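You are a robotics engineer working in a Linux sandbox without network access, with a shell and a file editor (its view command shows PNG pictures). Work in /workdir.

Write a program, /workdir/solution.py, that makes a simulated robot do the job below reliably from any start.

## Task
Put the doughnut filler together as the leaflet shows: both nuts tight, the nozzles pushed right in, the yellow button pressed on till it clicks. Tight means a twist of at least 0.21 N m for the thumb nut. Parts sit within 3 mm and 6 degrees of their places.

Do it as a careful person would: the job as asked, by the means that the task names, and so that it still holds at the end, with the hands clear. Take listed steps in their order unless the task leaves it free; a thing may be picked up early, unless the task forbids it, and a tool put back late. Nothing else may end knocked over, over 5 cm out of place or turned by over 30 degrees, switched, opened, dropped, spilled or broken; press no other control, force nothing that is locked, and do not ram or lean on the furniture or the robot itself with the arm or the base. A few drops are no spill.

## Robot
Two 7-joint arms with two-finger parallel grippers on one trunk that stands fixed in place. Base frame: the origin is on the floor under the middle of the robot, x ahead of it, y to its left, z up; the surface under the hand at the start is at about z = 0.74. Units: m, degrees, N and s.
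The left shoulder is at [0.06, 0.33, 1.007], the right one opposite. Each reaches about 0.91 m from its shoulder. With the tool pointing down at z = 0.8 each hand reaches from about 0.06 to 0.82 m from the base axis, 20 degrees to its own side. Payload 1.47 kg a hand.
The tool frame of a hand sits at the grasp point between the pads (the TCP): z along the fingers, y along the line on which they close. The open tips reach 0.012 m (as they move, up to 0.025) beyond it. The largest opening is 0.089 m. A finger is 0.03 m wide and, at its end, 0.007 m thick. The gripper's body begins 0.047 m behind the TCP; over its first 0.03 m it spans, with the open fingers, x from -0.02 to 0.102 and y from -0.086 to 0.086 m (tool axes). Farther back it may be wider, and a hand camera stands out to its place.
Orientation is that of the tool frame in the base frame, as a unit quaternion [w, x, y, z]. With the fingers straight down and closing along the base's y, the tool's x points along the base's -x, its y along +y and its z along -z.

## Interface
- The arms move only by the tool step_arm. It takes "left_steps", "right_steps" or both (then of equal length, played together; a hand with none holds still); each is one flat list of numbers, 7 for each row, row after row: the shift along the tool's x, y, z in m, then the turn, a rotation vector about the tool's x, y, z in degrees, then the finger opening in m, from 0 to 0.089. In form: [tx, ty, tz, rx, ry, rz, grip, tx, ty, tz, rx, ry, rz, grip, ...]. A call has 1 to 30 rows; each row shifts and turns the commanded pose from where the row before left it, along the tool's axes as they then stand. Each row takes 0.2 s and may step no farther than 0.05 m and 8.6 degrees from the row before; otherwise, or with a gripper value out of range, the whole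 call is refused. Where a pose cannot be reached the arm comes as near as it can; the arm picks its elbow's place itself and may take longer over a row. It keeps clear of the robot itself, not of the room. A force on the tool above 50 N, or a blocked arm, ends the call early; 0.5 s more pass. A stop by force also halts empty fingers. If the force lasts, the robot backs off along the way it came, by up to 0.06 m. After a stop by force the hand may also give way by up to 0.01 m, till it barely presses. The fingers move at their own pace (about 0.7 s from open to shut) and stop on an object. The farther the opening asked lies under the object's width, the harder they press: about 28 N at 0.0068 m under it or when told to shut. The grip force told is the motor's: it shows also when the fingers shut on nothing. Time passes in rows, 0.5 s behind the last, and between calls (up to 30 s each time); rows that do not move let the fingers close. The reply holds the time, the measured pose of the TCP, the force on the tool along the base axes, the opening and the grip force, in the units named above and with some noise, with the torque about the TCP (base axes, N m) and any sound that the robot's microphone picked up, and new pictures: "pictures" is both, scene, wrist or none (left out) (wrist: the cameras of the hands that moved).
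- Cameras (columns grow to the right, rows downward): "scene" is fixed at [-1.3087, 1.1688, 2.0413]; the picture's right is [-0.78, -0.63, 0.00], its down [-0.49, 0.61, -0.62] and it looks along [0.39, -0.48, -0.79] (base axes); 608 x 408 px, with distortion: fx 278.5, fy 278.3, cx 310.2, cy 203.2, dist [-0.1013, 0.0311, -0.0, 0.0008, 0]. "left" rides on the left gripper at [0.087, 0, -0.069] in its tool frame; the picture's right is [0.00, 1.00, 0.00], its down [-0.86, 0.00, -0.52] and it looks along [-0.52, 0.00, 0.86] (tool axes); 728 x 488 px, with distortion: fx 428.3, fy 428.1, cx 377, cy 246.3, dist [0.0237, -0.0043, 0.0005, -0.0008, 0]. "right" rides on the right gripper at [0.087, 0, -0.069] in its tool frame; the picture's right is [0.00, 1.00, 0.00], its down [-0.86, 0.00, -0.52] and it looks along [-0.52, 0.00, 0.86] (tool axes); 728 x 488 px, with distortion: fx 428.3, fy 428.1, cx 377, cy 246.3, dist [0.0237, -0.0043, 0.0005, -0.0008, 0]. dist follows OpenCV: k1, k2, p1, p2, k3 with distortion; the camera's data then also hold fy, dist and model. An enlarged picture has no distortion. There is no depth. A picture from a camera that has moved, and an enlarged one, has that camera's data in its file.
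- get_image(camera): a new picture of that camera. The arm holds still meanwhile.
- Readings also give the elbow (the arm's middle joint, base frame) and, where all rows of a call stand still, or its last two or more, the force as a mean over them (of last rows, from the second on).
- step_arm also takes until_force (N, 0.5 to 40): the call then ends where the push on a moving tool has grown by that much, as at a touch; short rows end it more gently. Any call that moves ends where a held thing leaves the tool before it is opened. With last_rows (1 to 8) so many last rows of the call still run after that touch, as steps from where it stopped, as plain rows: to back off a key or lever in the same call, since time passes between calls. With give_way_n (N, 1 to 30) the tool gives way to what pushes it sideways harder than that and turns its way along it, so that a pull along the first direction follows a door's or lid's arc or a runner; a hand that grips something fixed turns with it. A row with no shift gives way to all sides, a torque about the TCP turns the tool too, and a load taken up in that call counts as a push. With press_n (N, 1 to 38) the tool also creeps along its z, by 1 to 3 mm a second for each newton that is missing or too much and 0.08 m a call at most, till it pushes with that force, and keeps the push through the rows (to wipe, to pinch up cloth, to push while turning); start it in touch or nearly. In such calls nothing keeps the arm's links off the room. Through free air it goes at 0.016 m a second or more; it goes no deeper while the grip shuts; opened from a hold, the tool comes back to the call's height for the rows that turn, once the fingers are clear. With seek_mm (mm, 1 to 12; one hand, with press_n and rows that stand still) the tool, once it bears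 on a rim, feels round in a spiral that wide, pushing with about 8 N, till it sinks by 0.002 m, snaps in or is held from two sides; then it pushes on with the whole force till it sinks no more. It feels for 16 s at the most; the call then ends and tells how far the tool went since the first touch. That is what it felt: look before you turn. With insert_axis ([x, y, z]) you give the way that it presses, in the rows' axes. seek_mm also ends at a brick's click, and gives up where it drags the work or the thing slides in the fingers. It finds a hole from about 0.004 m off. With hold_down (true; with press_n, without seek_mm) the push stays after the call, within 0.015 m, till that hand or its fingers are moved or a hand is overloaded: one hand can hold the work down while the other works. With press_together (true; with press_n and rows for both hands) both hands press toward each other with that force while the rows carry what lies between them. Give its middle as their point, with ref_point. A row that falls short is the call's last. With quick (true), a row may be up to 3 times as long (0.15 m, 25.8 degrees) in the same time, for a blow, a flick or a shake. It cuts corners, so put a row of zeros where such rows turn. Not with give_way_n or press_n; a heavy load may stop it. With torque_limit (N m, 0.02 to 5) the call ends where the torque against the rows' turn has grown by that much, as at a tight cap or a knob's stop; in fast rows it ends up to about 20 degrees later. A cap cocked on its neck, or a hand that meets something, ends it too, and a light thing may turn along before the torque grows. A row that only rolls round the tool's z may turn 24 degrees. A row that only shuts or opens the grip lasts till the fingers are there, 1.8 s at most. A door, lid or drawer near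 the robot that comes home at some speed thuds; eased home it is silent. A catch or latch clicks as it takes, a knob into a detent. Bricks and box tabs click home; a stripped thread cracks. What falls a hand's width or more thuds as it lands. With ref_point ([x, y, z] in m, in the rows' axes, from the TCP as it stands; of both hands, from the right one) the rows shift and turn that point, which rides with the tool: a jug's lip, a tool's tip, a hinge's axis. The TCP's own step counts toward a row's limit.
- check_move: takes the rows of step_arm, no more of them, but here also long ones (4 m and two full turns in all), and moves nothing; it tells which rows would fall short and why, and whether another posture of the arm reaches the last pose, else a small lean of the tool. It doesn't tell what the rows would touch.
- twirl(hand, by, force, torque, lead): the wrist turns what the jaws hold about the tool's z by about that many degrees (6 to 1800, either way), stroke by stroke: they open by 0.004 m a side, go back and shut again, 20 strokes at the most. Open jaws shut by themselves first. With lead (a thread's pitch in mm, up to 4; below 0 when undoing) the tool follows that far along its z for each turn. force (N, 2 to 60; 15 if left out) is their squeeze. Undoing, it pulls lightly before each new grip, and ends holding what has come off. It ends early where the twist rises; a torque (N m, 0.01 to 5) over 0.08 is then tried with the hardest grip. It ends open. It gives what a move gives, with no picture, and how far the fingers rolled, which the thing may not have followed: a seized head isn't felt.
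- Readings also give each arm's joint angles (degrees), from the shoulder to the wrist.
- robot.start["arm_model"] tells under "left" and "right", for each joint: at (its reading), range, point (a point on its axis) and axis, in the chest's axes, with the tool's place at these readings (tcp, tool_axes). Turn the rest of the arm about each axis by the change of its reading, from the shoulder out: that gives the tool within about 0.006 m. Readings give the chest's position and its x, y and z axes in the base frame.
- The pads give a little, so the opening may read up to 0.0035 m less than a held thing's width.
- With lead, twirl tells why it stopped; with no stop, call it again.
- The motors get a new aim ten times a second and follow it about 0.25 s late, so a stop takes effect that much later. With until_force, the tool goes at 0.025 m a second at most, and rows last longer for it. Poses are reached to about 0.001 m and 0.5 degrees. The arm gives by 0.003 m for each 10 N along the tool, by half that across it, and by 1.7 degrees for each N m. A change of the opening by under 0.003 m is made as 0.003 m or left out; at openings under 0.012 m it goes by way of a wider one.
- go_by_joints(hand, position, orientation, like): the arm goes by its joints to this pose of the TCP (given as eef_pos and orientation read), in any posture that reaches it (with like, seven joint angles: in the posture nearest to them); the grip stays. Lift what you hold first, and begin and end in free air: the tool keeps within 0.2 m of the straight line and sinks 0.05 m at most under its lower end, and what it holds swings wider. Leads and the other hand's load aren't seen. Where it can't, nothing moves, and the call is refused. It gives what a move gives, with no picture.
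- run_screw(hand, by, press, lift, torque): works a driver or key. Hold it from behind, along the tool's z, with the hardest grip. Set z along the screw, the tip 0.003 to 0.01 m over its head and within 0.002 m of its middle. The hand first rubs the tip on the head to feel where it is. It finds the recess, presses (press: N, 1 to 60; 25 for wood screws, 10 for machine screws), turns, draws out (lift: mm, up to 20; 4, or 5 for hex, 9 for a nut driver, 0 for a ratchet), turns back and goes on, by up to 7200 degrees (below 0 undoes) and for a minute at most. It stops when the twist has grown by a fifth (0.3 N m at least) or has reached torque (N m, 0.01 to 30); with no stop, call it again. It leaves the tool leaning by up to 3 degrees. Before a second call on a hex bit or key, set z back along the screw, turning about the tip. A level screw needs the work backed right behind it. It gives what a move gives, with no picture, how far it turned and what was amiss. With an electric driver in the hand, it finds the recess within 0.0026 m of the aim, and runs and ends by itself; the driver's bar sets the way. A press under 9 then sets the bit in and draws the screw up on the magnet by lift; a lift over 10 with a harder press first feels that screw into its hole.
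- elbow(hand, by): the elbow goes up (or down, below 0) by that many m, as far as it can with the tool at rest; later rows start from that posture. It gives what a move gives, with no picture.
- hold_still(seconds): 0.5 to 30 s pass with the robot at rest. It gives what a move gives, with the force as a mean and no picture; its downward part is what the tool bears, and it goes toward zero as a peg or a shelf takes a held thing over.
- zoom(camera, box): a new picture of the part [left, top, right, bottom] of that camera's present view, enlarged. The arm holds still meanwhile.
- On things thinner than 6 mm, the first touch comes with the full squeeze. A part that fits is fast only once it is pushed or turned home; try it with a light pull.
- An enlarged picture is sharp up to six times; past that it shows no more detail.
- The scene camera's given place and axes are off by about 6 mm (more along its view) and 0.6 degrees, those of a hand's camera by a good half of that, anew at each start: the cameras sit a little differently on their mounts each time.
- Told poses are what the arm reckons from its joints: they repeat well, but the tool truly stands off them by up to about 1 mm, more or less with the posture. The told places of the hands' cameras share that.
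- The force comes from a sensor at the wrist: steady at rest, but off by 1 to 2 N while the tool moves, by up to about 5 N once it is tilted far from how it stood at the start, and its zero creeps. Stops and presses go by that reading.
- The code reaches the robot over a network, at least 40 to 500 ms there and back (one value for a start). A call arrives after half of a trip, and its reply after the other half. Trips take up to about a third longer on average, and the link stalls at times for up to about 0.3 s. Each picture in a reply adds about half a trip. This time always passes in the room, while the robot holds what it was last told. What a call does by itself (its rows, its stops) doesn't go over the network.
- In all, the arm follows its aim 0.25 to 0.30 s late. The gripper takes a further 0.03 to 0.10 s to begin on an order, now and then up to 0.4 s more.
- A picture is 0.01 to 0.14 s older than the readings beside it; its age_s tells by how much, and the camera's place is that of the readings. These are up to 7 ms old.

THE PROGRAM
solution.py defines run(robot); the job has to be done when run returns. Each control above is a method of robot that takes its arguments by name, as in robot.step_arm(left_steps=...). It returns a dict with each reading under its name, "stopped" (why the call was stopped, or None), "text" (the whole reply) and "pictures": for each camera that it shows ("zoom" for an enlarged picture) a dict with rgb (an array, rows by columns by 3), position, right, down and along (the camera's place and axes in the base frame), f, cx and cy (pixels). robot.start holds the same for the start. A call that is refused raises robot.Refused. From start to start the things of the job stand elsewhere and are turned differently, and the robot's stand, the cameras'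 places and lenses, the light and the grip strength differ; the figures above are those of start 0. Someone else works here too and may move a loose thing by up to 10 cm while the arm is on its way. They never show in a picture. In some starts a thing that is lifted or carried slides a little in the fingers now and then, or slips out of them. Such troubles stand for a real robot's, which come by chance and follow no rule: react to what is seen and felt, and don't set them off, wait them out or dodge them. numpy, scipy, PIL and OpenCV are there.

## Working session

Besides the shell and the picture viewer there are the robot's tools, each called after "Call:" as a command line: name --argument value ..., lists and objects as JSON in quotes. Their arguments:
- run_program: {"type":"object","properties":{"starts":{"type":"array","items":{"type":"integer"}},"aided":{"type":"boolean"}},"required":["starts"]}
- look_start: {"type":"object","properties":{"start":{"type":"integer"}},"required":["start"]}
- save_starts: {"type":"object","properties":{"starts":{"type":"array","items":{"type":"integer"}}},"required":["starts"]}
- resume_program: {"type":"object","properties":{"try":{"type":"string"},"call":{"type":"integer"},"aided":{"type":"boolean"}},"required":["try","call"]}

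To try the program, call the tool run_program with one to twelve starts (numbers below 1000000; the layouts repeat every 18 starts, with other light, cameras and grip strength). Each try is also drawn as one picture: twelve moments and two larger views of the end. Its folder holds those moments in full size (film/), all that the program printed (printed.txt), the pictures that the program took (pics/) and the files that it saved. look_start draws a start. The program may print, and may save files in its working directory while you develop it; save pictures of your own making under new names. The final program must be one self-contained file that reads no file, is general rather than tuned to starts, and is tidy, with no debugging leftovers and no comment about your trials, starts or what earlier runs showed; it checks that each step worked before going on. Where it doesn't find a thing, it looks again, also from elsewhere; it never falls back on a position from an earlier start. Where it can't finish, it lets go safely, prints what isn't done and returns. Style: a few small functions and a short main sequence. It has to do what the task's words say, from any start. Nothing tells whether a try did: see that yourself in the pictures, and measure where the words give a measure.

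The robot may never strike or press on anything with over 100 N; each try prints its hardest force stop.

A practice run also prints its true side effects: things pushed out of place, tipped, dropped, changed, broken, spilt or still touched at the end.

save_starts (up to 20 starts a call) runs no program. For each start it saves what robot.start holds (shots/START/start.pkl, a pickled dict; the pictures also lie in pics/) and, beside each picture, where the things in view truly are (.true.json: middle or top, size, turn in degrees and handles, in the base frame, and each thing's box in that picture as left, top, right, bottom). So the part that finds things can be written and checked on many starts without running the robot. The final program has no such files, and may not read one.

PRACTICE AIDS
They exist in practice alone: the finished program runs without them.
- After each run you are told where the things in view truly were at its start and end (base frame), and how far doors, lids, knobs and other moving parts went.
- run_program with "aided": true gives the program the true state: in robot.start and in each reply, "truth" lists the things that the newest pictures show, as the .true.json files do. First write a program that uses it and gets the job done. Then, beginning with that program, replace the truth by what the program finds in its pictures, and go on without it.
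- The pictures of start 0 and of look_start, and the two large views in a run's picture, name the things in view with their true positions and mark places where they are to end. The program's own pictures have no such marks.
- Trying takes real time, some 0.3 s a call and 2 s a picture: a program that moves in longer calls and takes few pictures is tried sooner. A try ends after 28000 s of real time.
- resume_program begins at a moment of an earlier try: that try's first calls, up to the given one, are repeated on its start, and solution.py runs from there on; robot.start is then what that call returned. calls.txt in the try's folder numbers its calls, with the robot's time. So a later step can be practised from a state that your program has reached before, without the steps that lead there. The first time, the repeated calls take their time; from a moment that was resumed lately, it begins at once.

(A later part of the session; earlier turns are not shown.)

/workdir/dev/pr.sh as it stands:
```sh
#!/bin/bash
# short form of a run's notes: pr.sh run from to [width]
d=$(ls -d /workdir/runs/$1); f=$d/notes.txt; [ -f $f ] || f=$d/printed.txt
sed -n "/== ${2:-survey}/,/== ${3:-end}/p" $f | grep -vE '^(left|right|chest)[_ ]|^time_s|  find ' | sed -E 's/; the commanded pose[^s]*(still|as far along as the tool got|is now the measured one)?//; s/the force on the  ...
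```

```bash
cd /workdir; dev/pr.sh 024_start108 plunger button 220; echo; dev/pr.sh 024_start102 pan block 200; dev/pr.sh 024_start102 valve sleeve 200;  dev/pr.sh 024_start102 lid end 200
```

```text
[250 546s] == plunger 06:22:16 cpu 75
[255 558s] pick plunger right lean 0 view 66 q 0.68 moved [-0.03 0.22 -0. -0. -0. 0. ]
[258 562s] gripped 15.2 17.2 force [-0.1 -0.2 0.7] off [ 0.1 -0.26 0.28 0.05 0.25 -0.04]
[259 563s] held view 67 q 0.46 side [-0. -0.37 -0. -0.08 -0. -0. ] seen [-1.61 -0.25 0.96 0.01 -0.98 -0.14]
[260 565s] lifted 15.2 force [ 0.3 -0.1 0. ]
[262 567s] TEST DROP plunger at 2/18 [ 405.03 -351.86 779.3 -91.44 -0.08 -0.14]
[263 568s] SETBACK the plunger slipped out of the fingers (test) [ 405.03 -351.86 779.3 -91.44 -0.08 -0.14]
[273 590s] FIND plunger 0.53 round [ 405.14 -351.79] at [ 359.66 -324.66 769.6 ] [-119.31 -0. 90. ]
[276 623s] go: off by 99.6
[277 624s] go: off by 99.8
[278 625s] go: off by 99.8
[279 626s] SETBACK the left hand did not arrive (out of reach) [ 401.73 -348.28 769.6 -119.31 -0. 90. ]
[297 692s] FIND plunger 0.42 round [ 359.66 -324.66] at [ 361.65 -320.86 769.6 ] [-118.64 -0. 90. ]
[313 776s] FIND plunger 0.43 round [ 306.81 -220.88] at [ 361.56 -321.15 769.6 ] [-118.71 -0. 90. ]
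[329 843s] FIND plunger 0.44 round [ 291.37 -440.34] at [ 361.66 -321.18 769.6 ] [-119.09 -0. 90. ]
[345 926s] FIND plunger 0.44 round [ 506.31 -234.92] at [ 361.64 -320.96 769.6 ] [-119.04 -0. 90. ]
[361 1006s] FIND plunger 0.43 round [ 490.87 -454.38] at [ 361.66 -321.14 769.6 ] [-119.03 0. 90. ]
[364 1042s] go: off by 94.3
[365 1042s] go: off by 94.4
[366 1043s] go: off by 94.4
[367 1044s] SETBACK the left hand did not arrive (out of reach) [ 403.83 -344.63 769.6 -119.09 -0. 90. ]
[385 1103s] FIND plunger 0.43 round [ 361.66 -321.18] at [ 361.73 -320.84 769.6 ] [-118.54 -0. 90. ]
[401 1192s] FIND plunger 0.43 round [ 306.81 -220.88] at [ 361.65 -321.08 769.6 ] [-118.93 -0. 90. ]
[417 1276s] FIND plunger 0.44 round [ 291.37 -440.34] at [ 361.71 -321.07 769.6 ] [-118.86 -0. 90. ]
[433 1354s] FIND plunger 0.43 round [ 506.31 -234.92] at [ 361.64 -321.08 769.6 ] [-119.11 -0. 90. ]
[449 1418s] FIND plunger 0.43 round [ 490.87 -454.38] at [ 361.75 -320.92 769.6 ] [-118.72 -0. 90. ]
[452 1447s] go: off by 96.6
[453 1448s] go: off by 96.8
[454 1449s] go: off by 96.7
[455 1450s] SETBACK the left hand did not arrive (out of reach) [ 403.96 -344.36 769.6 -118.86 -0. 90. ]
[456 1451s] GAVE UP the plunger could not be dealt with
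[456 1451s] == end 06:47:09 cpu 520

[31 71s] == pan 06:10:21 cpu 25
[35 102s] pick pan right lean 0 view 14 q 0.64 moved [-0.08 -0.4 -0. 0.13 0. 0. ]
[38 106s] gripped 55.9 21.0 force [ 0.3 0.2 -0.1] off [-0.22 -0.09 0.21 -0.05 -0.01 0.16]
[39 107s] held view 15 q 0.58 side [ 0. -0.07 -0. 0.02 0. 0. ] seen [ 0.13 -0.03 -0.23 -0.06 0.2 0.01]
[40 108s] lifted 55.9 force [ 0.1 0.2 -0.2]
[42 113s] TEST DROP pan at 17/18 [ 508.43 76.33 823.1 -113.49 -0.09 0.1 ]
[43 114s] SETBACK the pan slipped out of the fingers (test) [ 508.43 76.33 823.1 -113.49 -0.09 0.1 ]
[63 172s] FIND pan 0.62 round [508.42 76.35] at [502.56 80.06 791.8 ] [-113.99 -2.02 -159.66]
[63 172s] shift 2 to [ 472.7 -196.4 763. -90. 0. 0. ]
[66 204s] pick pan left lean 20 view 23 q 0.73 moved [-2.42 -1.62 0.51 -0.56 -0.21 0.02]
[69 208s] gripped 48.099999999999994 0.3 force [-0.3 2.1 0.5] off [-0.21 -0.07 -0.08 0.07 -0.15 0.09]
[69 208s] SETBACK the pan is not between the fingers [ 502.06 83.3 801.17 -113.4 -2.02 -159.66]
[88 260s] FIND pan 0.59 round [505.12 81.61] at [511.58 81. 795.63] [ 73.44 13.71 -167.25]
[88 260s] shift 2 to [ 472.7 -196.4 763. -90. 0. 0. ]
[91 294s] pick pan left lean 13 view 31 q 0.61 moved [ 6.08 -0.56 -1.4 -1.55 -0.36 -0.38]
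[94 298s] gripped 49.099999999999994 3.8 force [ 7.4 -3.6 1. ] off [ 0.04 -4.04 -4.34 0.14 -0.04 0.88]
[94 298s] SETBACK the pan is not between the fingers [ 515.92 88.65 805.1 75.08 13.71 -167.25]
[113 357s] FIND pan 0.61 round [513.19 86.99] at [509.42 79.05 778. ] [71.74 -0. 0. ]
[116 393s] pick pan left lean 0 view 39 q 0.48 moved [-0.76 1.35 -0. -1.43 -0. -0. ]
[119 397s] gripped 55.9 20.6 force [-0.1 0.4 0.7] off [-0.34 0.2 -0.29 0.01 -0.07 -0.09]
[120 398s] held view 40 q 0.37 side [-0. 1.05 0. -0.86 -0. -0. ] seen [ 0.19 -0.01 0.07 -0.03 -0.18 0.01]
[121 400s] lifted 55.9 force [-0.1 0.4 -0.6]
[123 402s] carried [104.] off 0.5 [ 26.6 16. -1.6 118.3 0.6 45.7 89.1]
[124 402s] machine view [41] q 0.70 moved [0.65 0.28 0.37 0.02]
[124 402s] hold view 41 q 0.27 0.49 slid 7.7 [ 0.67 -0.59 -2.58 0.83 -3.2 -0.02]
[126 404s] machine view [41, 42] q 0.63 moved [-0.05 -0.06 0.04 -0.04]
[126 404s] hold view 42 q 0.38 0.49 slid 2.2 [-0.53 0.12 0.96 0.49 -1.28 -0.09]
[128 407s] lowered True short 5.7 off [ 0.37 0.47 0.02 -0.14 -0.05 0.05] [-0.2 0.4 -0.5] [-0.05, -0.02, -0.01] 
[129 420s] sought True short 0.3 off [-0.75 0.43 -0.04 1.51 -1.09 -0.15] [0.6 0.7 0.9] [0.07, 0.0, 0.07] 
[132 423s] machine view [43] q 0.62 moved [ 0.04 -0.4 -0.15 -0.01]
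[132 423s] placed view [43] q 0.62 misfit [ 0.87 -1.1 0.84]
[132 423s] == block 06:19:50 cpu 181
[170 517s] == valve 06:22:18 cpu 225
[175 529s] pick valve right lean 0 view 53 q 0.87 moved [-0.09 -0.07 0. -0. -0. 0. ]
[178 533s] gripped 11.9 20.2 force [-0.2 0.4 0.5] off [-0.16 0.5 -0.08 0. -0.04 -0.16]
[179 534s] held view 54 q 0.46 side [-0. 0.45 -0. -0.01 -0. 0. ] seen [-0.31 0. -0.54 -0. 1.34 0.03]
[180 535s] lifted 11.9 force [-0.2 0.6 -0.3]
[182 540s] TEST DROP valve at 17/26 [550.2 -60.18 863.6 -1.74 0.16 0.12]
[183 541s] SETBACK the valve slipped out of the fingers (test) [550.2 -60.18 863.6 -1.74 0.16 0.12]
[200 589s] FIND valve 0.60 round [550.23 -60.21] at [ 609.14 -120.32 748.45] [-74.94 0. 102. ]
[200 589s] SETBACK no hand can get at the valve [ 621.42 -117.01 751.15 -74.94 0. 102. ]
[207 634s] FIND valve 0.66 round [ 609.14 -120.32] at [ 609.08 -120.2 748.45] [-74.67 0. 102. ]
[207 634s] SETBACK no hand can get at the valve [ 621.34 -116.84 751.15 -74.67 0. 102. ]
[214 680s] FIND valve 0.67 round [ 609.08 -120.2 ] at [ 609.13 -120.37 748.45] [-75.32 -0. 102. ]
[214 680s] SETBACK no hand can get at the valve [ 621.43 -117.14 751.15 -75.32 -0. 102. ]
[214 680s] GAVE UP the valve could not be dealt with
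[214 680s] == sleeve 06:29:31 cpu 386
[595 1733s] == lid 06:54:18 cpu 712
[599 1741s] pick lid right lean 15 view 177 q 0.41 moved [-0.14 -0.19 0. 0. 0. 0. ]
[602 1745s] gripped 27.5 18.2 force [ 0.6 0.5 -0.4] off [-0.27 0.16 0.76 -0.02 0.23 -0.23]
[603 1746s] held view 178 q 0.46 side [ 0. -0.2 -0. 0.03 -0. 0. ] seen [ 0.65 0.27 -1.7 -0.02 -0.61 -0.16]
[604 1748s] lifted 27.5 force [ 0.5 0.6 -1.1]
[606 1752s] TEST DROP lid at 11/22 [654.04 -57.1 960.01 -82.63 0.27 0.06]
[607 1752s] SETBACK the lid slipped out of the fingers (test) [654.04 -57.1 960.01 -82.63 0.27 0.06]
[615 1770s] FIND lid 0.66 round [654.03 -57.19] at [666.44 -35.92 758.5 ] [ 0. -0. 0.]
[619 1808s] pick lid left lean 0 view 182 q 0.28 moved [-1.34 -0.75 0. -0. 0. -0. ]
[621 1811s] met None [ 2.95 0.18 -5.83 0.13 0.44 0.12]
[621 1811s] SETBACK the fingers met something on the way to the lid [665.1 -36.67 740. 0. 0. -0. ]
[632 1837s] FIND lid 0.69 round [665.1 -36.67] at [666.49 -36.39 758.5 ] [ 0. -0. -0.]
[636 1861s] pick lid left lean 0 view 186 q 0.29 moved [-1.38 -0.31 0. -0. 0. -0. ]
[638 1864s] met None [ 2.95 -0.2 -5.93 0.13 0.47 0.01]
[638 1864s] SETBACK the fingers met something on the way to the lid [665.11 -36.7 740. 0. -0. -0. ]
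[649 1888s] FIND lid 0.70 round [665.11 -36.7 ] at [666.53 -36.16 758.5 ] [ 0. -0. -0.]
[653 1913s] pick lid left lean 0 view 190 q 0.28 moved [-1.36 -0.58 0. -0. 0. -0. ]
[655 1916s] met None [ 3.14 -0.36 -5.83 0.27 0.5 -0.1 ]
[655 1916s] SETBACK the fingers met something on the way to the lid [665.16 -36.74 740. 0. -0. -0. ]
[658 1922s] GAVE UP the lid could not be dealt with
[658 1922s] == end 06:58:16 cpu 780
```

```bash
cd /workdir; export OMP_NUM_THREADS=1; dev/pr.sh 024_start100 block end 200; dev/pr.sh 024_start104 "nozzle 1" plunger 200 | grep -E "FIND|SETB|DROP|shift"; dev/pr.sh 024_start104 "gasket" plate 200;  dev/pr.sh 024_start106 button end 200 | grep -E "FIND|SETB|DROP|shift|pick"; dev/pr.sh 024_start105 pan block 200;  dev/pr.sh 024_start105 hopper lid 200; grep -h "find known" runs/024_start10[0246]/notes.txt | grep -E "valve|nozzle|hopper|block"
```

```text
[51 142s] == block 06:11:33 cpu 35
[56 155s] pick block left lean 15 view 19 q 0.87 moved [-0.85 0.28 0. 0.04 -0. 0. ]
[59 161s] gripped 55.9 27.7 force [-0.2 -0.1 1.7] off [-0.09 -0.02 -0.45 -0. 0.03 -0.14]
[60 162s] held view 20 q 0.73 side [-0. 0.11 -0. 0.04 0. 0. ] seen [-0.13 0.01 -0.17 -0.02 0.2 0.01]
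[61 164s] lifted 55.9 force [ 0.2 -0.4 -5.5]
[63 168s] TEST DROP block at 14/18 [686.61 65.19 881.9 -81.33 0.2 0.16]
[64 169s] SETBACK the block slipped out of the fingers (test) [686.61 65.19 881.9 -81.33 0.2 0.16]
[83 241s] FIND block 0.86 round [686.56 65.11] at [808.5 98.44 775.42] [ -63.24 7.73 -176.08]
[83 241s] SETBACK no hand can get at the block [ 808.49 95.28 796.18 -63.24 7.73 -176.08]
[90 288s] FIND block 0.84 round [808.5 98.44] at [808.6 98.42 775.23] [ -63.31 7.6 -175.97]
[90 288s] SETBACK no hand can get at the block [ 808.53 95.28 796. -63.31 7.6 -175.97]
[97 325s] FIND block 0.84 round [808.6 98.42] at [808.53 98.42 775.29] [ -63.29 7.6 -175.88]
[97 325s] SETBACK no hand can get at the block [ 808.43 95.27 796.05 -63.29 7.6 -175.88]
[97 325s] GAVE UP the block could not be dealt with
[97 325s] == end 06:17:45 cpu 154
[463 1227s] TEST DROP nozzle 2 at 17/26 [619.53 155.8 876.79 -22.29 89.85 86.82]
[464 1228s] SETBACK the nozzle 2 slipped out of the fingers (test) [619.53 155.8 876.79 -22.29 89.85 86.82]
[481 1277s] FIND nozzle 2 0.51 round [604.63 112.8 ] at [710.1 74.05 748.5 ] [116.87 0. 90. ]
[481 1277s] SETBACK no hand can get at the nozzle 2 [669.51 53.49 748.5 116.87 0. 90. ]
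[497 1356s] FIND nozzle 2 0.49 round [710.1 74.05] at [710.28 73.89 748.5 ] [116.83 -0. 90. ]
[513 1425s] FIND nozzle 2 0.52 round [694.89 24.75] at [710.2 74.01 748.5 ] [117.54 -0. 90. ]
[513 1425s] SETBACK no hand can get at the nozzle 2 [669.86 52.97 748.5 117.54 -0. 90. ]
[529 1512s] FIND nozzle 2 0.50 round [710.2 74.01] at [710.23 73.99 748.5 ] [117.39 -0. 90. ]
[545 1596s] FIND nozzle 2 0.51 round [694.89 24.75] at [710.15 74.12 748.5 ] [117.54 -0. 90. ]
[545 1596s] SETBACK no hand can get at the nozzle 2 [669.81 53.08 748.5 117.54 -0. 90. ]
[144 366s] == gasket 06:19:11 cpu 125
[149 376s] pick gasket left lean 0 view 41 q 0.84 moved [-0.44 0.4 0. 0.01 0. -0. ]
[152 381s] gripped 52.0 27.6 force [0. 0.1 0.1] off [-0.1 -0.18 0.21 0.24 0. 0. ]
[153 382s] held view 42 q 0.71 side [ 0. -0.15 -0. 0.04 0. -0. ] seen [ 0.28 -0.01 -0.37 0. 0. -0. ]
[154 384s] lifted 52.0 force [-0.1 0.1 -0.4]
[156 386s] TEST DROP gasket at 4/19 [457.05 277.42 806. -81.93 0.09 -0.08]
[157 387s] SETBACK the gasket slipped out of the fingers (test) [457.05 277.42 806. -81.93 0.09 -0.08]
[167 407s] FIND gasket 0.90 round [457.05 277.42] at [456.92 276.7 771.22] [-81.83 -4.21 -0.89]
[170 436s] pick gasket left lean 4 view 46 q 0.90 moved [ 0.15 0.03 -0.01 -0.01 0. -0. ]
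[173 441s] gripped 44.0 0.6 force [-1. 0.4 6.6] off [ 0.36 -0.9 -2.76 -0.07 -0.12 0.03]
[173 441s] SETBACK the gasket is not between the fingers [456.97 276.44 769.73 -81.84 -4.21 -0.89]
[183 462s] FIND gasket 0.89 round [456.98 276.55] at [456.94 276.81 770.79] [-81.8 -4.21 -0.87]
[186 469s] pick gasket left lean 4 view 50 q 0.88 moved [ 0.04 -0.08 -0. -0. 0. -0. ]
[189 474s] gripped 52.0 27.1 force [0. 0.3 0.1] off [-0.35 0.37 0.18 0.04 0.11 -0.09]
[190 475s] held view 51 q 0.73 side [ 0. 0.97 -0. -0.01 -0. -0. ] seen [-0.03 -0.01 -0.39 0. -0.33 -0.01]
[191 476s] lifted 52.0 force [-0.4 0.1 -1.1]
[193 482s] carried [ 93. 143. 167. 166. 165. 164.] off 0.9 [ 21.4 17.5 7.4 104.1 -2.4 58.4 0.9]
[194 482s] machine view [52] q 0.74 moved [-0.47 0.53 -0.5 0. ]
[194 482s] hold view 52 q 0.55 0.74 slid 0.4 [ 0.08 -0.18 0.14 -0.06 0.02 0.03]
[196 486s] lowered True short 8.2 off [-0.49 -0.01 -0. 0.01 0.14 0.03] [-1.1 0.6 0.9] [-0.13, -0.14, 0.05] 
[197 491s] sought True short -2.9 off [-1.13 1.94 0. 0.01 -0.06 0.81] [0.6 0.5 0.2] [-0.07, -0.01, 0.06] 
[200 495s] machine view [53] q 0.64 moved [ 0.41 -0.75 0.78 0.01]
[200 495s] placed view [53] q 0.83 misfit [1.42 0.21 0.03]
[200 495s] == plate 06:22:19 cpu 157
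[362 791s] pick button left lean 0 view 89 q 0.60 moved [ 1.18 1.3 0. -0. -0. -0. ]
[369 805s] TEST DROP button at 27/29 [530.58 411.42 937.7 167.97 0.21 0.05]
[370 806s] SETBACK the button slipped out of the fingers (test) [530.58 411.42 937.7 167.97 0.21 0.05]
[378 825s] FIND button 0.10 round [530.53 411.44] at [489.68 101.81 776. ] [-0. -0. -0.]
[385 858s] FIND button 0.10 round [528.96 377.41] at [486.16 99.73 776. ] [-0. -0. -0.]
[392 887s] FIND button 0.10 round [678.96 377.41] at [488.39 99.49 776. ] [-0. -0. -0.]
[399 916s] FIND button 0.10 round [378.96 377.41] at [487.41 101.97 776. ] [-0. 0. -0.]
[406 947s] FIND button 0.10 round [442.29 551.36] at [488.17 98.97 776. ] [0. 0. 0.]
[413 976s] FIND button 0.10 round [642.26 548.35] at [488.17 98.97 776. ] [0. 0. 0.]
[420 1006s] FIND button 0.21 round [574.53 166.84] at [516.98 315.78 796.51] [-49.57 11.4 87.23]
[427 1036s] FIND button 0.10 round [375.31 149.23] at [486.15 101.7 776. ] [ 0. -0. -0.]
[434 1065s] FIND button 0.10 round [445.59 771.33] at [488.17 98.97 776. ] [0. 0. 0.]
[441 1094s] FIND button 0.10 round [645.57 768.33] at [488.17 98.97 776. ] [0. 0. 0.]
[449 1122s] FIND button 0.10 round [593.9 -52.3] at [486.66 96.91 776. ] [-0. -0. 0.]
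[456 1152s] FIND button 0.10 round [394.68 -69.91] at [488.27 98.8 776. ] [0. 0. 0.]
[456 1152s] SETBACK the button was not found [530.58 411.42 937.7 167.97 0.21 0.05]
[464 1186s] FIND button 0.10 round [530.53 411.44] at [487.98 97.58 776. ] [ 0. -0. 0.]
[471 1219s] FIND button 0.10 round [528.96 377.41] at [489.28 101.93 776. ] [-0. 0. -0.]
[478 1250s] FIND button 0.10 round [678.96 377.41] at [489.54 100.45 776. ] [ 0. 0. -0.]
[485 1281s] FIND button 0.32 round [378.96 377.41] at [276.62 305.25 758.51] [ 87.41 -13.54 103.08]
[492 1311s] FIND button 0.27 round [442.29 551.36] at [289.26 534.31 756.08] [-89.21 0. 65. ]
[499 1343s] FIND button 0.10 round [642.26 548.35] at [488.17 98.97 776. ] [0. 0. 0.]
[506 1373s] FIND button 0.10 round [574.53 166.84] at [487.54 98.68 776. ] [0. 0. 0.]
[513 1398s] FIND button 0.10 round [375.31 149.23] at [487.46 98.72 776. ] [-0. 0. -0.]
[520 1423s] FIND button 0.10 round [445.59 771.33] at [488.17 98.97 776. ] [0. 0. 0.]
[527 1451s] FIND button 0.10 round [645.57 768.33] at [488.17 98.97 776. ] [0. 0. 0.]
[535 1477s] FIND button 0.10 round [593.9 -52.3] at [486.86 98.03 776. ] [ 0. -0. 0.]
[542 1503s] FIND button 0.10 round [394.68 -69.91] at [487.64 99.95 776. ] [0. 0. 0.]
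[542 1503s] SETBACK the button was not found [530.58 411.42 937.7 167.97 0.21 0.05]
[550 1532s] FIND button 0.10 round [530.53 411.44] at [489.71 98.46 776. ] [ 0. -0. -0.]
[557 1559s] FIND button 0.10 round [528.96 377.41] at [489.87 99.11 776. ] [ 0. 0. -0.]
[564 1585s] FIND button 0.15 round [678.96 377.41] at [560.14 406.13 806.2 ] [-44.78 19.84 100.65]
[571 1610s] FIND button 0.10 round [378.96 377.41] at [485.66 100.63 776. ] [ 0. -0. -0.]
[578 1635s] FIND button 0.10 round [442.29 551.36] at [488.17 98.97 776. ] [0. 0. 0.]
[585 1660s] FIND button 0.10 round [642.26 548.35] at [488.17 98.97 776. ] [0. 0. 0.]
[592 1686s] FIND button 0.10 round [574.53 166.84] at [488.52 98.8 776. ] [-0. -0. -0.]
[599 1714s] FIND button 0.10 round [375.31 149.23] at [486.91 99.54 776. ] [ 0. -0. -0.]
[606 1738s] FIND button 0.10 round [445.59 771.33] at [488.17 98.97 776. ] [0. 0. 0.]
[613 1767s] FIND button 0.10 round [645.57 768.33] at [488.17 98.97 776. ] [0. 0. 0.]
[621 1798s] FIND button 0.10 round [593.9 -52.3] at [488.33 98.2 776. ] [-0. -0. 0.]
[628 1829s] FIND button 0.10 round [394.68 -69.91] at [490.54 101.14 776. ] [0.01 0. 0. ]
[628 1829s] SETBACK the button was not found [530.58 411.42 937.7 167.97 0.21 0.05]
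[628 1829s] shift 1 to [400. 200. 741. 35.05 0. 0. ]
[632 1867s] pick hopper left lean 0 view 199 q 0.63 moved [ 1.45 0.64 0. -0. -0. 0. ]
[639 1878s] TEST DROP hopper at 14/19 [471.58 140.86 775.96 2. 0.16 -0.09]
[640 1880s] SETBACK the hopper slipped out of the fingers (test) [471.58 140.86 775.96 2. 0.16 -0.09]
[650 1899s] FIND hopper 0.84 round [471.78 140.98] at [467.24 137.99 835. ] [ 0. 0. -0.]
[650 1899s] shift 1 to [ 400. -200. 741. 45. 0. -0.]
[654 1938s] pick hopper right lean 0 view 204 q 0.72 moved [-0.65 1.79 0. 0. 0. 0. ]
[673 1972s] FIND hopper 0.88 round [ 400.84 -200.62] at [ 400.17 -201.54 813. ] [-0. 0. 0.]
[673 1972s] shift 1 to [488.17 98.97 763. 30. 0. 0. ]
[677 2012s] pick hopper left lean 0 view 209 q 0.59 moved [ 0.06 -1.21 0. -0. 0. -0. ]
[696 2047s] FIND hopper 0.85 round [489. 99.43] at [487.87 100.8 835. ] [-0. 0. -0.]
[696 2047s] shift 1 to [ 400. -200. 741. 30. 0. -0.]
[700 2085s] pick hopper right lean 0 view 214 q 0.73 moved [-0.52 1.79 0. 0. 0. 0. ]
[719 2119s] FIND hopper 0.88 round [ 400.05 -201.09] at [ 400.41 -201.71 813. ] [-0. 0. 0.]
[719 2119s] shift 1 to [488.17 98.97 763. 30. 0. 0. ]
[723 2160s] pick hopper left lean 0 view 219 q 0.60 moved [ 0.38 -1.41 0. -0. 0. -0. ]
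[742 2195s] FIND hopper 0.79 round [487.64 99.4 ] at [487.3 99.48 835. ] [ 0. 0. -0.]
[742 2195s] SETBACK no hand can bring the hopper to its place [487.3 99.48 762. 0. 0. -0. ]
[749 2214s] FIND hopper 0.79 round [487.3 99.48] at [487.4 99.42 835. ] [ 0. 0. -0.]
[749 2214s] shift 1 to [ 400. -200. 741. 135. 0. 0.]
[753 2256s] pick hopper right lean 0 view 227 q 0.78 moved [-0.48 1.52 0. 0. -0. 0. ]
[772 2292s] FIND hopper 0.88 round [ 401.08 -200.65] at [ 401.74 -201.11 813. ] [0. 0. 0.]
[772 2292s] shift 1 to [352.7 87. 763. 90. -0. 0. ]
[776 2334s] pick hopper left lean 0 view 232 q 0.61 moved [ 0.3 -0.97 0. -0. 0. -0. ]
[796 2376s] FIND hopper 0.77 round [353.32 87.1 ] at [352.06 87.14 835. ] [ 0. 0. -0.]
[796 2376s] shift 1 to [ 488.17 98.97 763. -165. -0. 0. ]
[799 2410s] pick hopper left lean 0 view 237 q 0.72 moved [ 0.25 0.79 0. 0. 0. -0. ]
[818 2446s] FIND hopper 0.83 round [488.25 99.3 ] at [488.32 99.45 835. ] [ 0. 0. -0.]
[818 2446s] shift 1 to [ 400. -200. 741. -90. -0. -0.]
[822 2483s] pick hopper right lean 0 view 242 q 0.68 moved [-0.53 0.97 0. 0. 0. -0. ]
[841 2518s] FIND hopper 0.86 round [ 400.94 -200.27] at [ 401.17 -200.64 813. ] [ 0. 0. -0.]
[841 2518s] SETBACK no hand can bring the hopper to its place [ 401.17 -200.64 740. 0. 0. -0. ]
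[848 2536s] FIND hopper 0.89 round [ 401.17 -200.64] at [ 401.21 -200.65 813. ] [0. 0. 0.]
[848 2536s] shift 1 to [488.17 98.97 763. 30. 0. 0. ]
[852 2579s] pick hopper left lean 0 view 250 q 0.59 moved [ 0.21 -1.16 0. -0. 0. -0. ]
[871 2614s] FIND hopper 0.85 round [489.07 99.22] at [488.5 99.93 835. ] [-0. 0. -0.]
[871 2614s] shift 1 to [ 400. -200. 741. -150. -0. 0.]
[875 2651s] pick hopper right lean 0 view 255 q 0.72 moved [-0.34 0.78 -0. 0. 0. -0. ]
[894 2686s] FIND hopper 0.88 round [ 400.15 -200. ] at [ 402.08 -199.97 813. ] [0. 0. 0.]
[894 2686s] shift 1 to [488.17 98.97 763. 45. 0. 0. ]
[897 2720s] pick hopper right lean 0 view 260 q 0.59 moved [-0.47 0.1 0. -0. 0. -0. ]
[917 2760s] FIND hopper 0.78 round [488.22 99.41] at [490.01 99.05 835. ] [ 0. 0. -0.]
[917 2760s] shift 1 to [ 400. -200. 741. -120. -0. -0.]
[921 2797s] pick hopper right lean 0 view 265 q 0.69 moved [-0.48 0.97 0. 0. 0. -0. ]
[940 2831s] FIND hopper 0.88 round [ 401.18 -200.25] at [ 402.5 -200.8 813. ] [-0. 0. 0.]
[940 2831s] SETBACK no hand can bring the hopper to its place [ 402.5 -200.8 740. -0. 0. 0. ]
[31 75s] == pan 06:10:31 cpu 26
[35 106s] pick pan right lean 0 view 14 q 0.66 moved [ 0.28 0.19 -0. -0.08 0. -0. ]
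[38 111s] gripped 56.0 27.6 force [-0.3 0.7 2. ] off [-0.23 -0.21 -0.49 0.01 0.08 0.08]
[39 112s] held view 15 q 0.56 side [-0. -0.11 0. -0.58 -0. 0. ] seen [ 0.33 -0.05 -0.1 0.08 -0.46 -0.02]
[40 113s] lifted 56.0 force [ 0.1 0.1 -1. ]
[42 115s] TEST DROP pan at 2/17 [ 441.65 -253.93 806.3 -92.97 0.08 0.08]
[43 116s] SETBACK the pan slipped out of the fingers (test) [ 441.65 -253.93 806.3 -92.97 0.08 0.08]
[53 137s] FIND pan 0.79 round [ 441.63 -253.94] at [ 441.2 -253.73 772. ] [85.12 0. -0. ]
[56 160s] pick pan right lean 0 view 19 q 0.63 moved [ 0.24 -0.07 -0. 0.01 0. -0. ]
[59 165s] gripped 56.9 22.8 force [ 0.6 -0.1 1.4] off [ 0.45 -0.65 -0.79 0.07 -0.17 0.15]
[60 166s] held view 20 q 0.22 side [ 0. -0.52 0. -1.99 -0. -0. ] seen [ 0.57 0.03 0.43 -0.04 0.22 -0.01]
[61 167s] lifted 56.0 force [ 0.1 -0.1 -1.1]
[63 173s] carried [ 82. 89. 163. 172. 172. 171. 113.] off 0.7 [20.4 29. 16.4 99.9 -9.7 52.7 7.4]
[64 174s] machine view [21] q 0.35 moved [-0.14 -0.18 0.33 0.15]
[64 174s] hold view 21 q 0.14 0.22 slid 5.5 [ 0.49 0.26 0.62 0.63 3.85 -0.02]
[66 176s] machine view [21, 22] q 0.29 moved [ 0.13 0.09 -0.2 0.2 ]
[66 176s] hold view 22 q 0.15 0.26 slid 7.6 [ 1.61 0.48 1.35 0.23 4.67 -0.11]
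[68 179s] lowered True short 3.5 off [ 0.27 -0.4 0. 0.01 0.38 0.15] [-0.3 0. -0.2] [0.01, 0.04, 0.01] 
[69 196s] sought False short 0.0 off [-0.07 1.9 -0. -3.87 0.35 0.02] [0.4 1.5 5.2] [-0.14, -0.05, 0.03] 
[70 198s] go: off by 4.3
[73 201s] carried [105.] off 0.6 [ 20.4 28.9 16.4 100. -9.5 52.8 6.5]
[74 202s] machine view [23] q 0.35 moved [-0.29 0.82 -0.97 0.15]
[74 202s] hold view 23 q 0.12 0.19 slid 7.2 [ 0.96 0.51 -1.28 0.2 4.67 -0.15]
[76 204s] machine view [23, 24] q 0.29 moved [ 0. -0.02 0. 0.07]
[76 204s] hold view 24 q 0.15 0.19 slid 5.5 [ 1.05 0.49 -0.26 0.45 3.93 -0.13]
[78 207s] lowered True short 2.7 off [ 0.83 -0.47 -0. 0.2 0.21 -0.04] [-0.2 0. 0.1] [-0.04, 0.01, -0.01] 
[79 224s] sought False short -0.3 off [-3.97 -3.72 0.02 2.37 -0.32 -0.24] [0.3 1.1 3.2] [-0.09, 0.0, 0.01] 
[80 226s] go: off by 3.4
[83 229s] carried [104. 104.] off 0.5 [ 20.8 28.8 15.8 100.1 -9.4 52.5 6.7]
[84 230s] machine view [25] q 0.37 moved [ 0.28 -0.74 0.77 -0.28]
[84 230s] hold view 25 q 0.13 0.19 slid 7.3 [-0.28 0.56 -1.32 0.23 5.12 -0.16]
[86 232s] machine view [25, 26] q 0.31 moved [-0.75 0.04 -0.1 0.08]
[86 232s] hold view 26 q 0.13 0.20 slid 8.7 [ 0.99 0.28 0.27 0.5 6.56 -0.04]
[88 236s] lowered True short 2.2 off [ 1.36 0.03 -0. 0.25 0.25 -0.29] [-0.4 -0.2 0. ] [-0.04, 0.02, -0.01] 
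[89 253s] sought False short -0.6 off [-0.4 -3.08 0.01 2.39 0.04 -0.22] [-1.5 -2.1 6.1] [-0.13, 0.12, -0.04] 
[91 256s] go: off by 3.5
[93 258s] machine view [27] q 0.55 moved [ 0.7 -0.07 0.28 -0.16]
[93 258s] placed view [27] q 0.35 misfit [ 0.82 -4.99 4.57]
[100 274s] machine view [27, 28, 29, 30] q 0.67 moved [-0.13 -0.26 -0.04 -0.17]
[100 274s] placed view [27, 28, 29, 30] q 0.32 misfit [1.68 2.33 3.05]
[100 274s] SETBACK the pan does not sit in its place [ 532.97 -3.52 770.41 -145.58 2.77 -0.14]
[107 292s] FIND pan 0.58 round [532.59 -3.81] at [579.87 27.61 782.03] [-147.7 6.1 1.11]
[110 323s] pick pan right lean 6 view 34 q 0.55 moved [ 0.13 0.36 0.01 0.29 0.01 -0.03]
[113 328s] gripped 56.0 27.8 force [-0.5 2.4 -0.2] off [ 0.03 -0.19 -0.17 0.1 0.06 0.14]
[114 329s] held view 35 q 0.57 side [-0. 0.26 -0. -0.25 0. -0. ] seen [ 0.49 -0.08 -0.26 -0.07 0.18 0.02]
[115 330s] lifted 56.0 force [ 0. 0.2 -1.2]
[117 333s] carried [110. 106.] off 0.5 [ 32.2 27.6 2.6 100.4 -1. 52.2 -0.2]
[118 334s] machine view [36] q 0.71 moved [0.48 0.14 0.23 0.12]
< truncated lines 186-255 >
... on the row's line, as far along as the tool got
[664 1509s] peck 3.6 -3.9 -> 21.9; next -3.8 -4.5 p 0.01 0.11 [ 0. -0.4 -3.1] stopped in row 5 (right hand): FORCEs on the row's line, as far along as the tool got
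[666 1512s] peck -3.1 -4.8 -> 21.5; next 3.2 5.0 p 0.01 0.11 [ 1.1 -0.4 -2.8] stopped in row 6 (right hand): FORCEs on the row's line, as far along as the tool got
[668 1515s] peck 2.0 5.0 -> 24.6; next 5.5 3.8 p 0.01 0.09 [-0.9 -1.6 -1.8] stopped in row 5 (right hand): FORCEs on the row's line, as far along as the tool got
[670 1518s] peck 5.5 2.7 -> 24.9; next -6.8 -1.2 p 0.01 0.09 [-0.7 -2.1 -2.5] stopped in row 5 (right hand): FORCEs on the row's line, as far along as the tool got
[672 1521s] peck -4.5 0.3 -> 22.7; next 0.8 -6.8 p 0.01 0.08 [ 2.3 -0.3 -3.4] stopped in row 7 (right hand): FORCEs on the row's line, as far along as the tool got
[674 1524s] peck -0.5 -6.9 -> 21.8; next -0.5 7.0 p 0.01 0.09 [ 0.9 -0.5 -2.6] stopped in row 6 (right hand): FORCEs on the row's line, as far along as the tool got
[676 1527s] peck -1.0 5.5 -> 24.4; next 7.5 -1.2 p 0.01 0.08 [-0.1 -2.2 -3. ] stopped in row 5 (right hand): FORCEs on the row's line, as far along as the tool got
[678 1530s] peck 6.5 -0.3 -> 23.7; next -7.0 -3.0 p 0.01 0.09 [-0.5 -0.9 -2.8] stopped in row 4 (right hand): FORCEs on the row's line, as far along as the tool got
[680 1533s] peck -4.9 -2.4 -> 22.4; next 5.2 5.2 p 0.01 0.09 [ 2.1 -1. -2.7] stopped in row 6 (right hand): FORCEs on the row's line, as far along as the tool got
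[682 1536s] peck 2.7 3.7 -> 23.9; next -8.0 2.0 p 0.01 0.08 [-1.1 -3.1 -0.4] stopped in row 4 (right hand): FORCEs on the row's line, as far along as the tool got
[684 1539s] peck -5.6 3.7 -> 23.3; next 6.5 5.2 p 0.01 0.08 [ 1.2 -1.7 -1.8] stopped in row 5 (right hand): FORCEs on the row's line, as far along as the tool got
[686 1542s] peck 3.8 3.9 -> 24.3; next 3.8 -7.2 p 0.01 0.08 [-2.3 -3.6 0.6] stopped in row 5 (right hand): FORCEs on the row's line, as far along as the tool got
[688 1545s] peck 5.2 -5.6 -> 22.2; next -8.5 -0.8 p 0.01 0.08 [ 0. -0.2 -2.9] stopped in row 5 (right hand): FORCEs on the row's line, as far along as the tool got
[690 1548s] peck -7.0 -1.5 -> 23.7; next 1.5 8.8 p 0.01 0.08 [ 1.6 -0.9 -2.5] stopped in row 5 (right hand): FORCEs on the row's line, as far along as the tool got
[692 1551s] peck -0.6 5.7 -> 24.2; next 0.5 -3.5 p 0.01 0.07 [ 0.2 -1.4 -1.6] stopped in row 5 (right hand): FORCEs on the row's line, as far along as the tool got
[694 1554s] peck 0.7 -3.3 -> 21.8; next 3.8 8.2 p 0.01 0.08 [-0.1 -0.4 -2.8] stopped in row 6 (right hand): FORCEs on the row's line, as far along as the tool got
[696 1557s] peck 3.9 4.2 -> 24.8; next 3.2 8.5 p 0.01 0.08 [-0.5 -1. -3.5] stopped in row 6 (right hand): FORCEs on the row's line, as far along as the tool got
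[698 1560s] peck 3.8 4.7 -> 25.1; next 3.2 8.5 p 0.01 0.08 [-0.6 -2.3 -1.9] stopped in row 5 (right hand): FORCEs on the row's line, as far along as the tool got
[700 1563s] pecked True short 25.5 off [ 4.35 -5.66 -0.01 0.27 -0.04 -0.75] [-0.2 -1.8 -2.4] [-0.17, -0.03, -0.03] 
[703 1566s] carried [316.] off 0.5 [15. 27. 11.9 66.8 -5.1 86.6 21.7]
[704 1567s] machine view [145] q 0.39 moved [ 0.97 -0.08 -0.73 0.07]
[704 1567s] host q 0.34 moved [-0.06 -0.02 0. -0.07]
[704 1567s] hold view 145 q 0.05 0.06 slid 2.5 [-1.05 0.08 1.77 -0.01 0.46 -0.05]
[706 1570s] machine view [145, 146] q 0.38 moved [ 0.1 -0.22 -0.55 0.02]
[706 1570s] host q 0.33 moved [-0.06 -0.02 0. -0.03]
[706 1570s] hold view 146 q 0.04 0.12 slid 16.0 [-0.49 0.09 3.87 -0.01 6.68 0.27]
[707 1574s] go: off by 2.1
[709 1576s] lowered True short 23.2 off [ 1.04 -0.58 -0. 0.25 0.21 -0.3 ] [ 2. -0.9 -2.6] [-0.1, -0.33, -0.1] 
[709 1576s] peck 1.0 0.7 -> 23.2; next -0.5 -0.2 p 0.06 0.43 [ 2. -0.9 -2.6] stopped in row 3 (right hand): FORCEs on the row's line, as far along as the tool got
[711 1579s] peck -1.4 -0.9 -> 22.7; next -1.5 2.5 p 0.02 0.15 [ 2.5 -1. -2.8] stopped in row 6 (right hand): FORCEs on the row's line, as far along as the tool got
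[713 1582s] peck -1.2 3.0 -> 24.0; next 1.8 -2.5 p 0.02 0.15 [ 1.5 -1.2 -2.3] stopped in row 5 (right hand): FORCEs on the row's line, as far along as the tool got
[715 1585s] peck 0.5 -1.6 -> 22.1; next 4.2 -0.8 p 0.01 0.10 [ 0.5 -0.6 -2.8] stopped in row 4 (right hand): FORCEs on the row's line, as far along as the tool got
[717 1588s] peck 3.5 -1.7 -> 22.0; next -2.5 2.2 p 0.01 0.12 [ 0. -0.7 -3. ] stopped in row 5 (right hand): FORCEs on the row's line, as far along as the tool got
[719 1591s] peck -2.4 2.2 -> 22.6; next 2.5 3.8 p 0.01 0.12 [-0.1 -1.3 -3.3] stopped in row 5 (right hand): FORCEs on the row's line, as far along as the tool got
[721 1594s] peck 2.4 3.4 -> 23.9; next -1.2 -5.2 p 0.01 0.11 [-0.3 -2.2 -3. ] stopped in row 5 (right hand): FORCEs on the row's line, as far along as the tool got
[723 1596s] peck -0.4 -4.1 -> 21.8; next -5.2 -2.0 p 0.01 0.10 [ 0.6 -0.4 -3. ] stopped in row 5 (right hand): FORCEs on the row's line, as far along as the tool got
[725 1600s] peck -4.2 -2.0 -> 22.3; next 5.2 2.2 p 0.01 0.10 [ 1.8 -0.5 -2.1] stopped in row 7 (right hand): FORCEs on the row's line, as far along as the tool got
[727 1603s] peck 3.3 2.0 -> 23.2; next 0.0 6.5 p 0.01 0.10 [-0.5 -1.7 -1.4] stopped in row 5 (right hand): FORCEs on the row's line, as far along as the tool got
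[729 1606s] peck 0.4 4.9 -> 23.7; next -6.5 2.0 p 0.01 0.09 [-0.1 -2.3 -3.2] stopped in row 4 (right hand): FORCEs on the row's line, as far along as the tool got
[731 1609s] peck -4.2 3.7 -> 24.2; next 3.5 -5.5 p 0.01 0.09 [ 1.9 -1.1 -2.5] stopped in row 6 (right hand): FORCEs on the row's line, as far along as the tool got
[733 1612s] peck 1.6 -5.2 -> 21.5; next 7.0 -0.8 p 0.01 0.09 [ 0.4 -0.6 -3. ] stopped in row 5 (right hand): FORCEs on the row's line, as far along as the tool got
[735 1615s] peck 6.6 -0.9 -> 22.4; next -7.2 0.2 p 0.01 0.09 [ 0.2 -1.3 -3.3] stopped in row 5 (right hand): FORCEs on the row's line, as far along as the tool got
[737 1618s] peck -5.3 0.7 -> 22.8; next -4.0 -6.0 p 0.01 0.09 [ 2.5 -0.7 -2.6] stopped in row 8 (right hand): FORCEs on the row's line, as far along as the tool got
[739 1622s] peck -5.0 -5.8 -> 19.9; next 6.2 4.8 p 0.01 0.09 [ 2.2 -0.6 -2.3] stopped in row 7 (right hand): FORCEs on the row's line, as far along as the tool got
[741 1624s] peck 4.2 1.6 -> 23.0; next 5.5 -5.5 p 0.01 0.08 [-0.4 -1.7 -3.1] stopped in row 5 (right hand): FORCEs on the row's line, as far along as the tool got
[743 1628s] peck 5.7 -5.5 -> 20.2; next 5.2 6.2 p 0.01 0.09 [ 0.1 -0.6 -2.6] stopped in row 7 (right hand): FORCEs on the row's line, as far along as the tool got
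[745 1631s] peck 6.3 3.5 -> 24.5; next -2.8 7.8 p 0.01 0.09 [-0.1 -1.4 -3.4] stopped in row 4 (right hand): FORCEs on the row's line, as far along as the tool got
[747 1634s] peck -0.1 4.0 -> 23.3; next -2.8 7.8 p 0.01 0.08 [ 0.5 -1.8 -3.1] stopped in row 5 (right hand): FORCEs on the row's line, as far along as the tool got
[749 1636s] peck -2.4 7.0 -> 24.4; next 3.8 7.5 p 0.01 0.09 [-0.3 -3. -2.5] stopped in row 4 (right hand): FORCEs on the row's line, as far along as the tool got
[751 1639s] peck 2.4 6.4 -> 24.7; next -1.0 -8.2 p 0.01 0.09 [-1.3 -3.2 -3.2] stopped in row 5 (right hand): FORCEs on the row's line, as far along as the tool got
[753 1642s] peck -0.1 -6.1 -> 21.8; next -8.2 -2.2 p 0.01 0.08 [ 0.4 -0.6 -2.7] stopped in row 6 (right hand): FORCEs on the row's line, as far along as the tool got
[755 1646s] peck -6.6 -3.7 -> 24.1; next -8.5 3.0 p 0.01 0.08 [ 1.9 -2.1 -2. ] stopped in row 5 (right hand): FORCEs on the row's line, as far along as the tool got
[757 1648s] peck -7.9 2.3 -> 25.5; next -7.8 5.2 p 0.01 0.07 [ 1.1 -1.6 -2.8] stopped in row 4 (right hand): FORCEs on the row's line, as far along as the tool got
[759 1651s] pecked True short 24.2 off [-6.54 -5.42 0.01 0.37 0.34 0.27] [ 2.3 -1.3 -2.6] [-0.13, -0.35, -0.11] 
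[760 1652s] SETBACK the hopper does not go on [599.3 -42.79 883.32 -39.72 0.11 0.28]
[763 1659s] carried [313. 313. 313. 263. 210. 210. 173.] off 2.2 [-5.1 24.8 -5.2 92.8 3. 63.1 33.6]
[764 1660s] go: off by 6.9
[778 1683s] FIND hopper 0.73 round [ 668.22 -391.86] at [ 711.98 -406.03 798.16] [-47.07 -11.91 54.95]
[781 1720s] pick hopper right lean 26 view 150 q 0.71 moved [-3.99 0.38 0.93 0.99 1.41 0.38]
[784 1724s] gripped 8.8 27.8 force [ 1. -1.1 -1.2] off [-0.58 0.31 0.1 0.17 -0. 0.03]
[785 1725s] held view 151 q 0.41 side [ 0. 1.81 0. -1.15 -0. 0. ] seen [-1.31 0.01 1.34 -0.01 -1.53 -0.01]
[786 1727s] lifted 8.8 force [-0.1 -0.4 -3.3]
[788 1734s] carried [127. 127. 149. 150. 142. 208. 256. 304. 310.] off 1.1 [ -2.9 7.4 25.5 106.2 6.3 38. -16.4]
[789 1735s] machine view [152] q 0.66 moved [ 0.09 -0.11 0.57 -0.01]
[789 1735s] host q nan moved [ 0. 0. 0. -0.]
[789 1735s] hold view 152 q 0.24 0.53 slid 6.3 [-0.82 0.04 0.65 0.03 -2.43 0.04]
[791 1738s] machine view [152, 153] q 0.68 moved [0.01 0.14 0.05 0.07]
[791 1738s] host q 0.43 moved [-0.01 0.19 -0. -0.03]
[791 1738s] hold view 153 q 0.43 0.53 slid 1.7 [ 0.06 0.1 -0.11 0.06 -0.68 0.08]
[793 1742s] lowered True short 19.6 off [ 0.2 0.28 0.12 0.34 0.26 -0.02] [ 0.1 -0.3 -1.8] [0.08, -0.16, -0.01] 
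[793 1742s] peck 0.4 -0.1 -> 19.6; next -1.0 0.2 p 0.02 0.26 [ 0.1 -0.3 -1.8] stopped in row 5 (right hand): FORCEs on the row's line, as far along as the tool got
[795 1746s] peck -1.3 0.3 -> 19.6; next 2.0 2.0 p 0.02 0.16 [-0.1 -0.2 -2.5] stopped in row 8 (right hand): FORCEs on the row's line, as far along as the tool got
[797 1749s] peck 2.4 2.3 -> 20.0; next 0.5 -3.0 p 0.02 0.17 [ 0.1 -0.4 -2.8] stopped in row 8 (right hand): FORCEs on the row's line, as far along as the tool got
[799 1753s] peck 1.0 -2.4 -> 19.7; next -1.5 3.5 p 0.01 0.12 [-0.1 -0.6 -1.4] stopped in row 7 (right hand): FORCEs on the row's line, as far along as the tool got
[801 1756s] peck -1.3 3.3 -> 19.6; next -3.0 -2.8 p 0.02 0.12 [-0.3 -0.4 -2.5] stopped in row 8 (right hand): FORCEs on the row's line, as far along as the tool got
[803 1761s] peck -2.6 -2.1 -> 16.7; next -2.2 -3.5 p 0.10 0.62 [-0.1 -0.5 -2.6] stopped in row 13 (right hand): FORCEs on the row's line, as far along as the tool got
[805 1765s] peck -2.8 -3.7 -> 19.1; next -4.0 -0.5 p 0.13 0.61 [-0.2 -0.5 -3.2] stopped in row 9 (right hand): FORCEs on the row's line, as far along as the tool got
[807 1768s] peck -3.6 -0.4 -> 19.6; next -1.5 -3.2 p 0.06 0.39 [ 0. -0.7 -1.5] stopped in row 9 (right hand): FORCEs on the row's line, as far along as the tool got
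[809 1772s] peck -1.3 -3.5 -> 19.4; next -4.8 -1.2 p 0.06 0.31 [ 0.4 -0.5 -1.1] stopped in row 8 (right hand): FORCEs on the row's line, as far along as the tool got
[811 1776s] peck -4.5 -1.1 -> 19.9; next -0.8 -0.5 p 0.05 0.19 [-0.1 -0.3 -2.6] stopped in row 8 (right hand): FORCEs on the row's line, as far along as the tool got
[813 1779s] peck -0.6 -0.7 -> 19.6; next -4.2 -4.0 p 0.03 0.15 [ 0. -0.3 -2.9] stopped in row 9 (right hand): FORCEs on the row's line, as far along as the tool got
[815 1784s] peck -4.1 -3.1 -> 16.7; next -4.2 -4.5 p 0.18 0.76 [ 0.2 -0.1 -2.5] stopped in row 12 (right hand): FORCEs on the row's line, as far along as the tool got
[817 1790s] pecked False short 8.5 off [-4.61 1.71 -2.95 -0.24 0.12 -0.31] [-0.1 -0.2 -3.3] [0.04, -0.12, 0.01] 
[818 1791s] lowered True short 2.8 off [-5.01 1.51 -3.2 -0.31 0.15 -0.18] [ 0.1 -0.3 -0.9] [0.07, -0.07, 0.01] 
[821 1794s] machine view [154] q 0.29 moved [-0.37 0.13 -0.02 -0.34]
[821 1794s] placed view [154] q 0.87 misfit [0.45 0.08 0.1 ]
[821 1794s] == lid 07:06:59 cpu 357
[74 190s]   find known block [21, 22, 23] [0.   0.34 0.11]
[83 241s]   find known block [24, 25, 26, 27] [0.86 0.32 0.1 ]
[90 288s]   find known block [28, 29, 30] [0.84 0.31 0.11]
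[97 325s]   find known block [31, 32, 33] [0.84 0.31 0.11]
[154 461s]   find known block [46, 47, 48] [0.   0.34 0.06]
[191 557s]   find known valve [55, 56, 57] [0.  0.  0.1]
[200 589s]   find known valve [58, 59, 60, 61] [0.6 0.  0.1]
[207 634s]   find known valve [62, 63, 64] [0.63 0.   0.1 ]
[214 680s]   find known valve [65, 66, 67] [0.65 0.   0.1 ]
[368 1005s]   find known nozzle 1 [103, 104, 105] [0.   0.12 0.08]
[377 1041s]   find known nozzle 1 [106, 107, 108, 109] [0.35 0.1  0.12]
[384 1085s]   find known nozzle 1 [110, 111, 112] [0.   0.2  0.15]
[393 1128s]   find known nozzle 1 [113, 114, 115, 116] [0.36 0.09 0.06]
[400 1172s]   find known nozzle 1 [117, 118, 119] [0.   0.01 0.15]
[407 1211s]   find known nozzle 1 [120, 121, 122] [0.   0.03 0.11]
[414 1249s]   find known nozzle 1 [123, 124, 125] [0.   0.06 0.13]
[423 1288s]   find known nozzle 1 [126, 127, 128, 129] [0.36 0.1  0.12]
[430 1322s]   find known nozzle 1 [130, 131, 132] [0.   0.09 0.1 ]
[437 1349s]   find known nozzle 1 [133, 134, 135] [0.   0.   0.13]
[444 1379s]   find known nozzle 1 [136, 137, 138] [0.   0.   0.11]
[452 1414s]   find known nozzle 1 [139, 140, 141] [0.   0.25 0.1 ]
[459 1443s]   find known nozzle 1 [142, 143, 144] [0.  0.  0.1]
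[466 1470s]   find known nozzle 1 [145, 146, 147] [0.  0.  0.1]
[63 160s]   find known block [20, 21, 22] [0.14 0.52 0.14]
[90 237s]   find known block [25, 26, 27] [0.   0.42 0.13]
[472 1243s]   find known nozzle 2 [119, 120, 121] [0.   0.11 0.13]
[481 1277s]   find known nozzle 2 [122, 123, 124, 125] [0.28 0.06 0.12]
[488 1323s]   find known nozzle 2 [126, 127, 128] [0.48 0.14 0.1 ]
[497 1356s]   find known nozzle 2 [129, 130, 131, 132] [0.49 0.07 0.12]
[504 1390s]   find known nozzle 2 [133, 134, 135] [0.42 0.14 0.1 ]
[513 1425s]   find known nozzle 2 [136, 137, 138, 139] [0.52 0.09 0.13]
[520 1470s]   find known nozzle 2 [140, 141, 142] [0.48 0.11 0.1 ]
[529 1512s]   find known nozzle 2 [143, 144, 145, 146] [0.5  0.07 0.12]
[536 1555s]   find known nozzle 2 [147, 148, 149] [0.45 0.09 0.1 ]
[545 1596s]   find known nozzle 2 [150, 151, 152, 153] [0.51 0.07 0.12]
[625 1798s]   find known hopper [169, 170, 171] [0.01 0.1  0.01]
[634 1848s]   find known hopper [172, 173, 174, 175] [0.71 0.1  0.1 ]
[650 1899s]   find known hopper [201, 202, 203] [0.84 0.2  0.04]
[673 1972s]   find known hopper [206, 207, 208] [0.88 0.1  0.09]
[696 2047s]   find known hopper [211, 212, 213] [0.85 0.1  0.03]
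[719 2119s]   find known hopper [216, 217, 218] [0.88 0.1  0.08]
[742 2195s]   find known hopper [221, 222, 223] [0.79 0.1  0.03]
[749 2214s]   find known hopper [224, 225, 226] [0.79 0.1  0.03]
[772 2292s]   find known hopper [229, 230, 231] [0.88 0.1  0.08]
[796 2376s]   find known hopper [234, 235, 236] [0.77 0.1  0.06]
[818 2446s]   find known hopper [239, 240, 241] [0.83 0.1  0.04]
[841 2518s]   find known hopper [244, 245, 246] [0.86 0.1  0.08]
[848 2536s]   find known hopper [247, 248, 249] [0.89 0.1  0.07]
[871 2614s]   find known hopper [252, 253, 254] [0.85 0.1  0.04]
[894 2686s]   find known hopper [257, 258, 259] [0.88 0.1  0.08]
[917 2760s]   find known hopper [262, 263, 264] [0.78 0.1  0.05]
[940 2831s]   find known hopper [267, 268, 269] [0.88 0.1  0.07]
```

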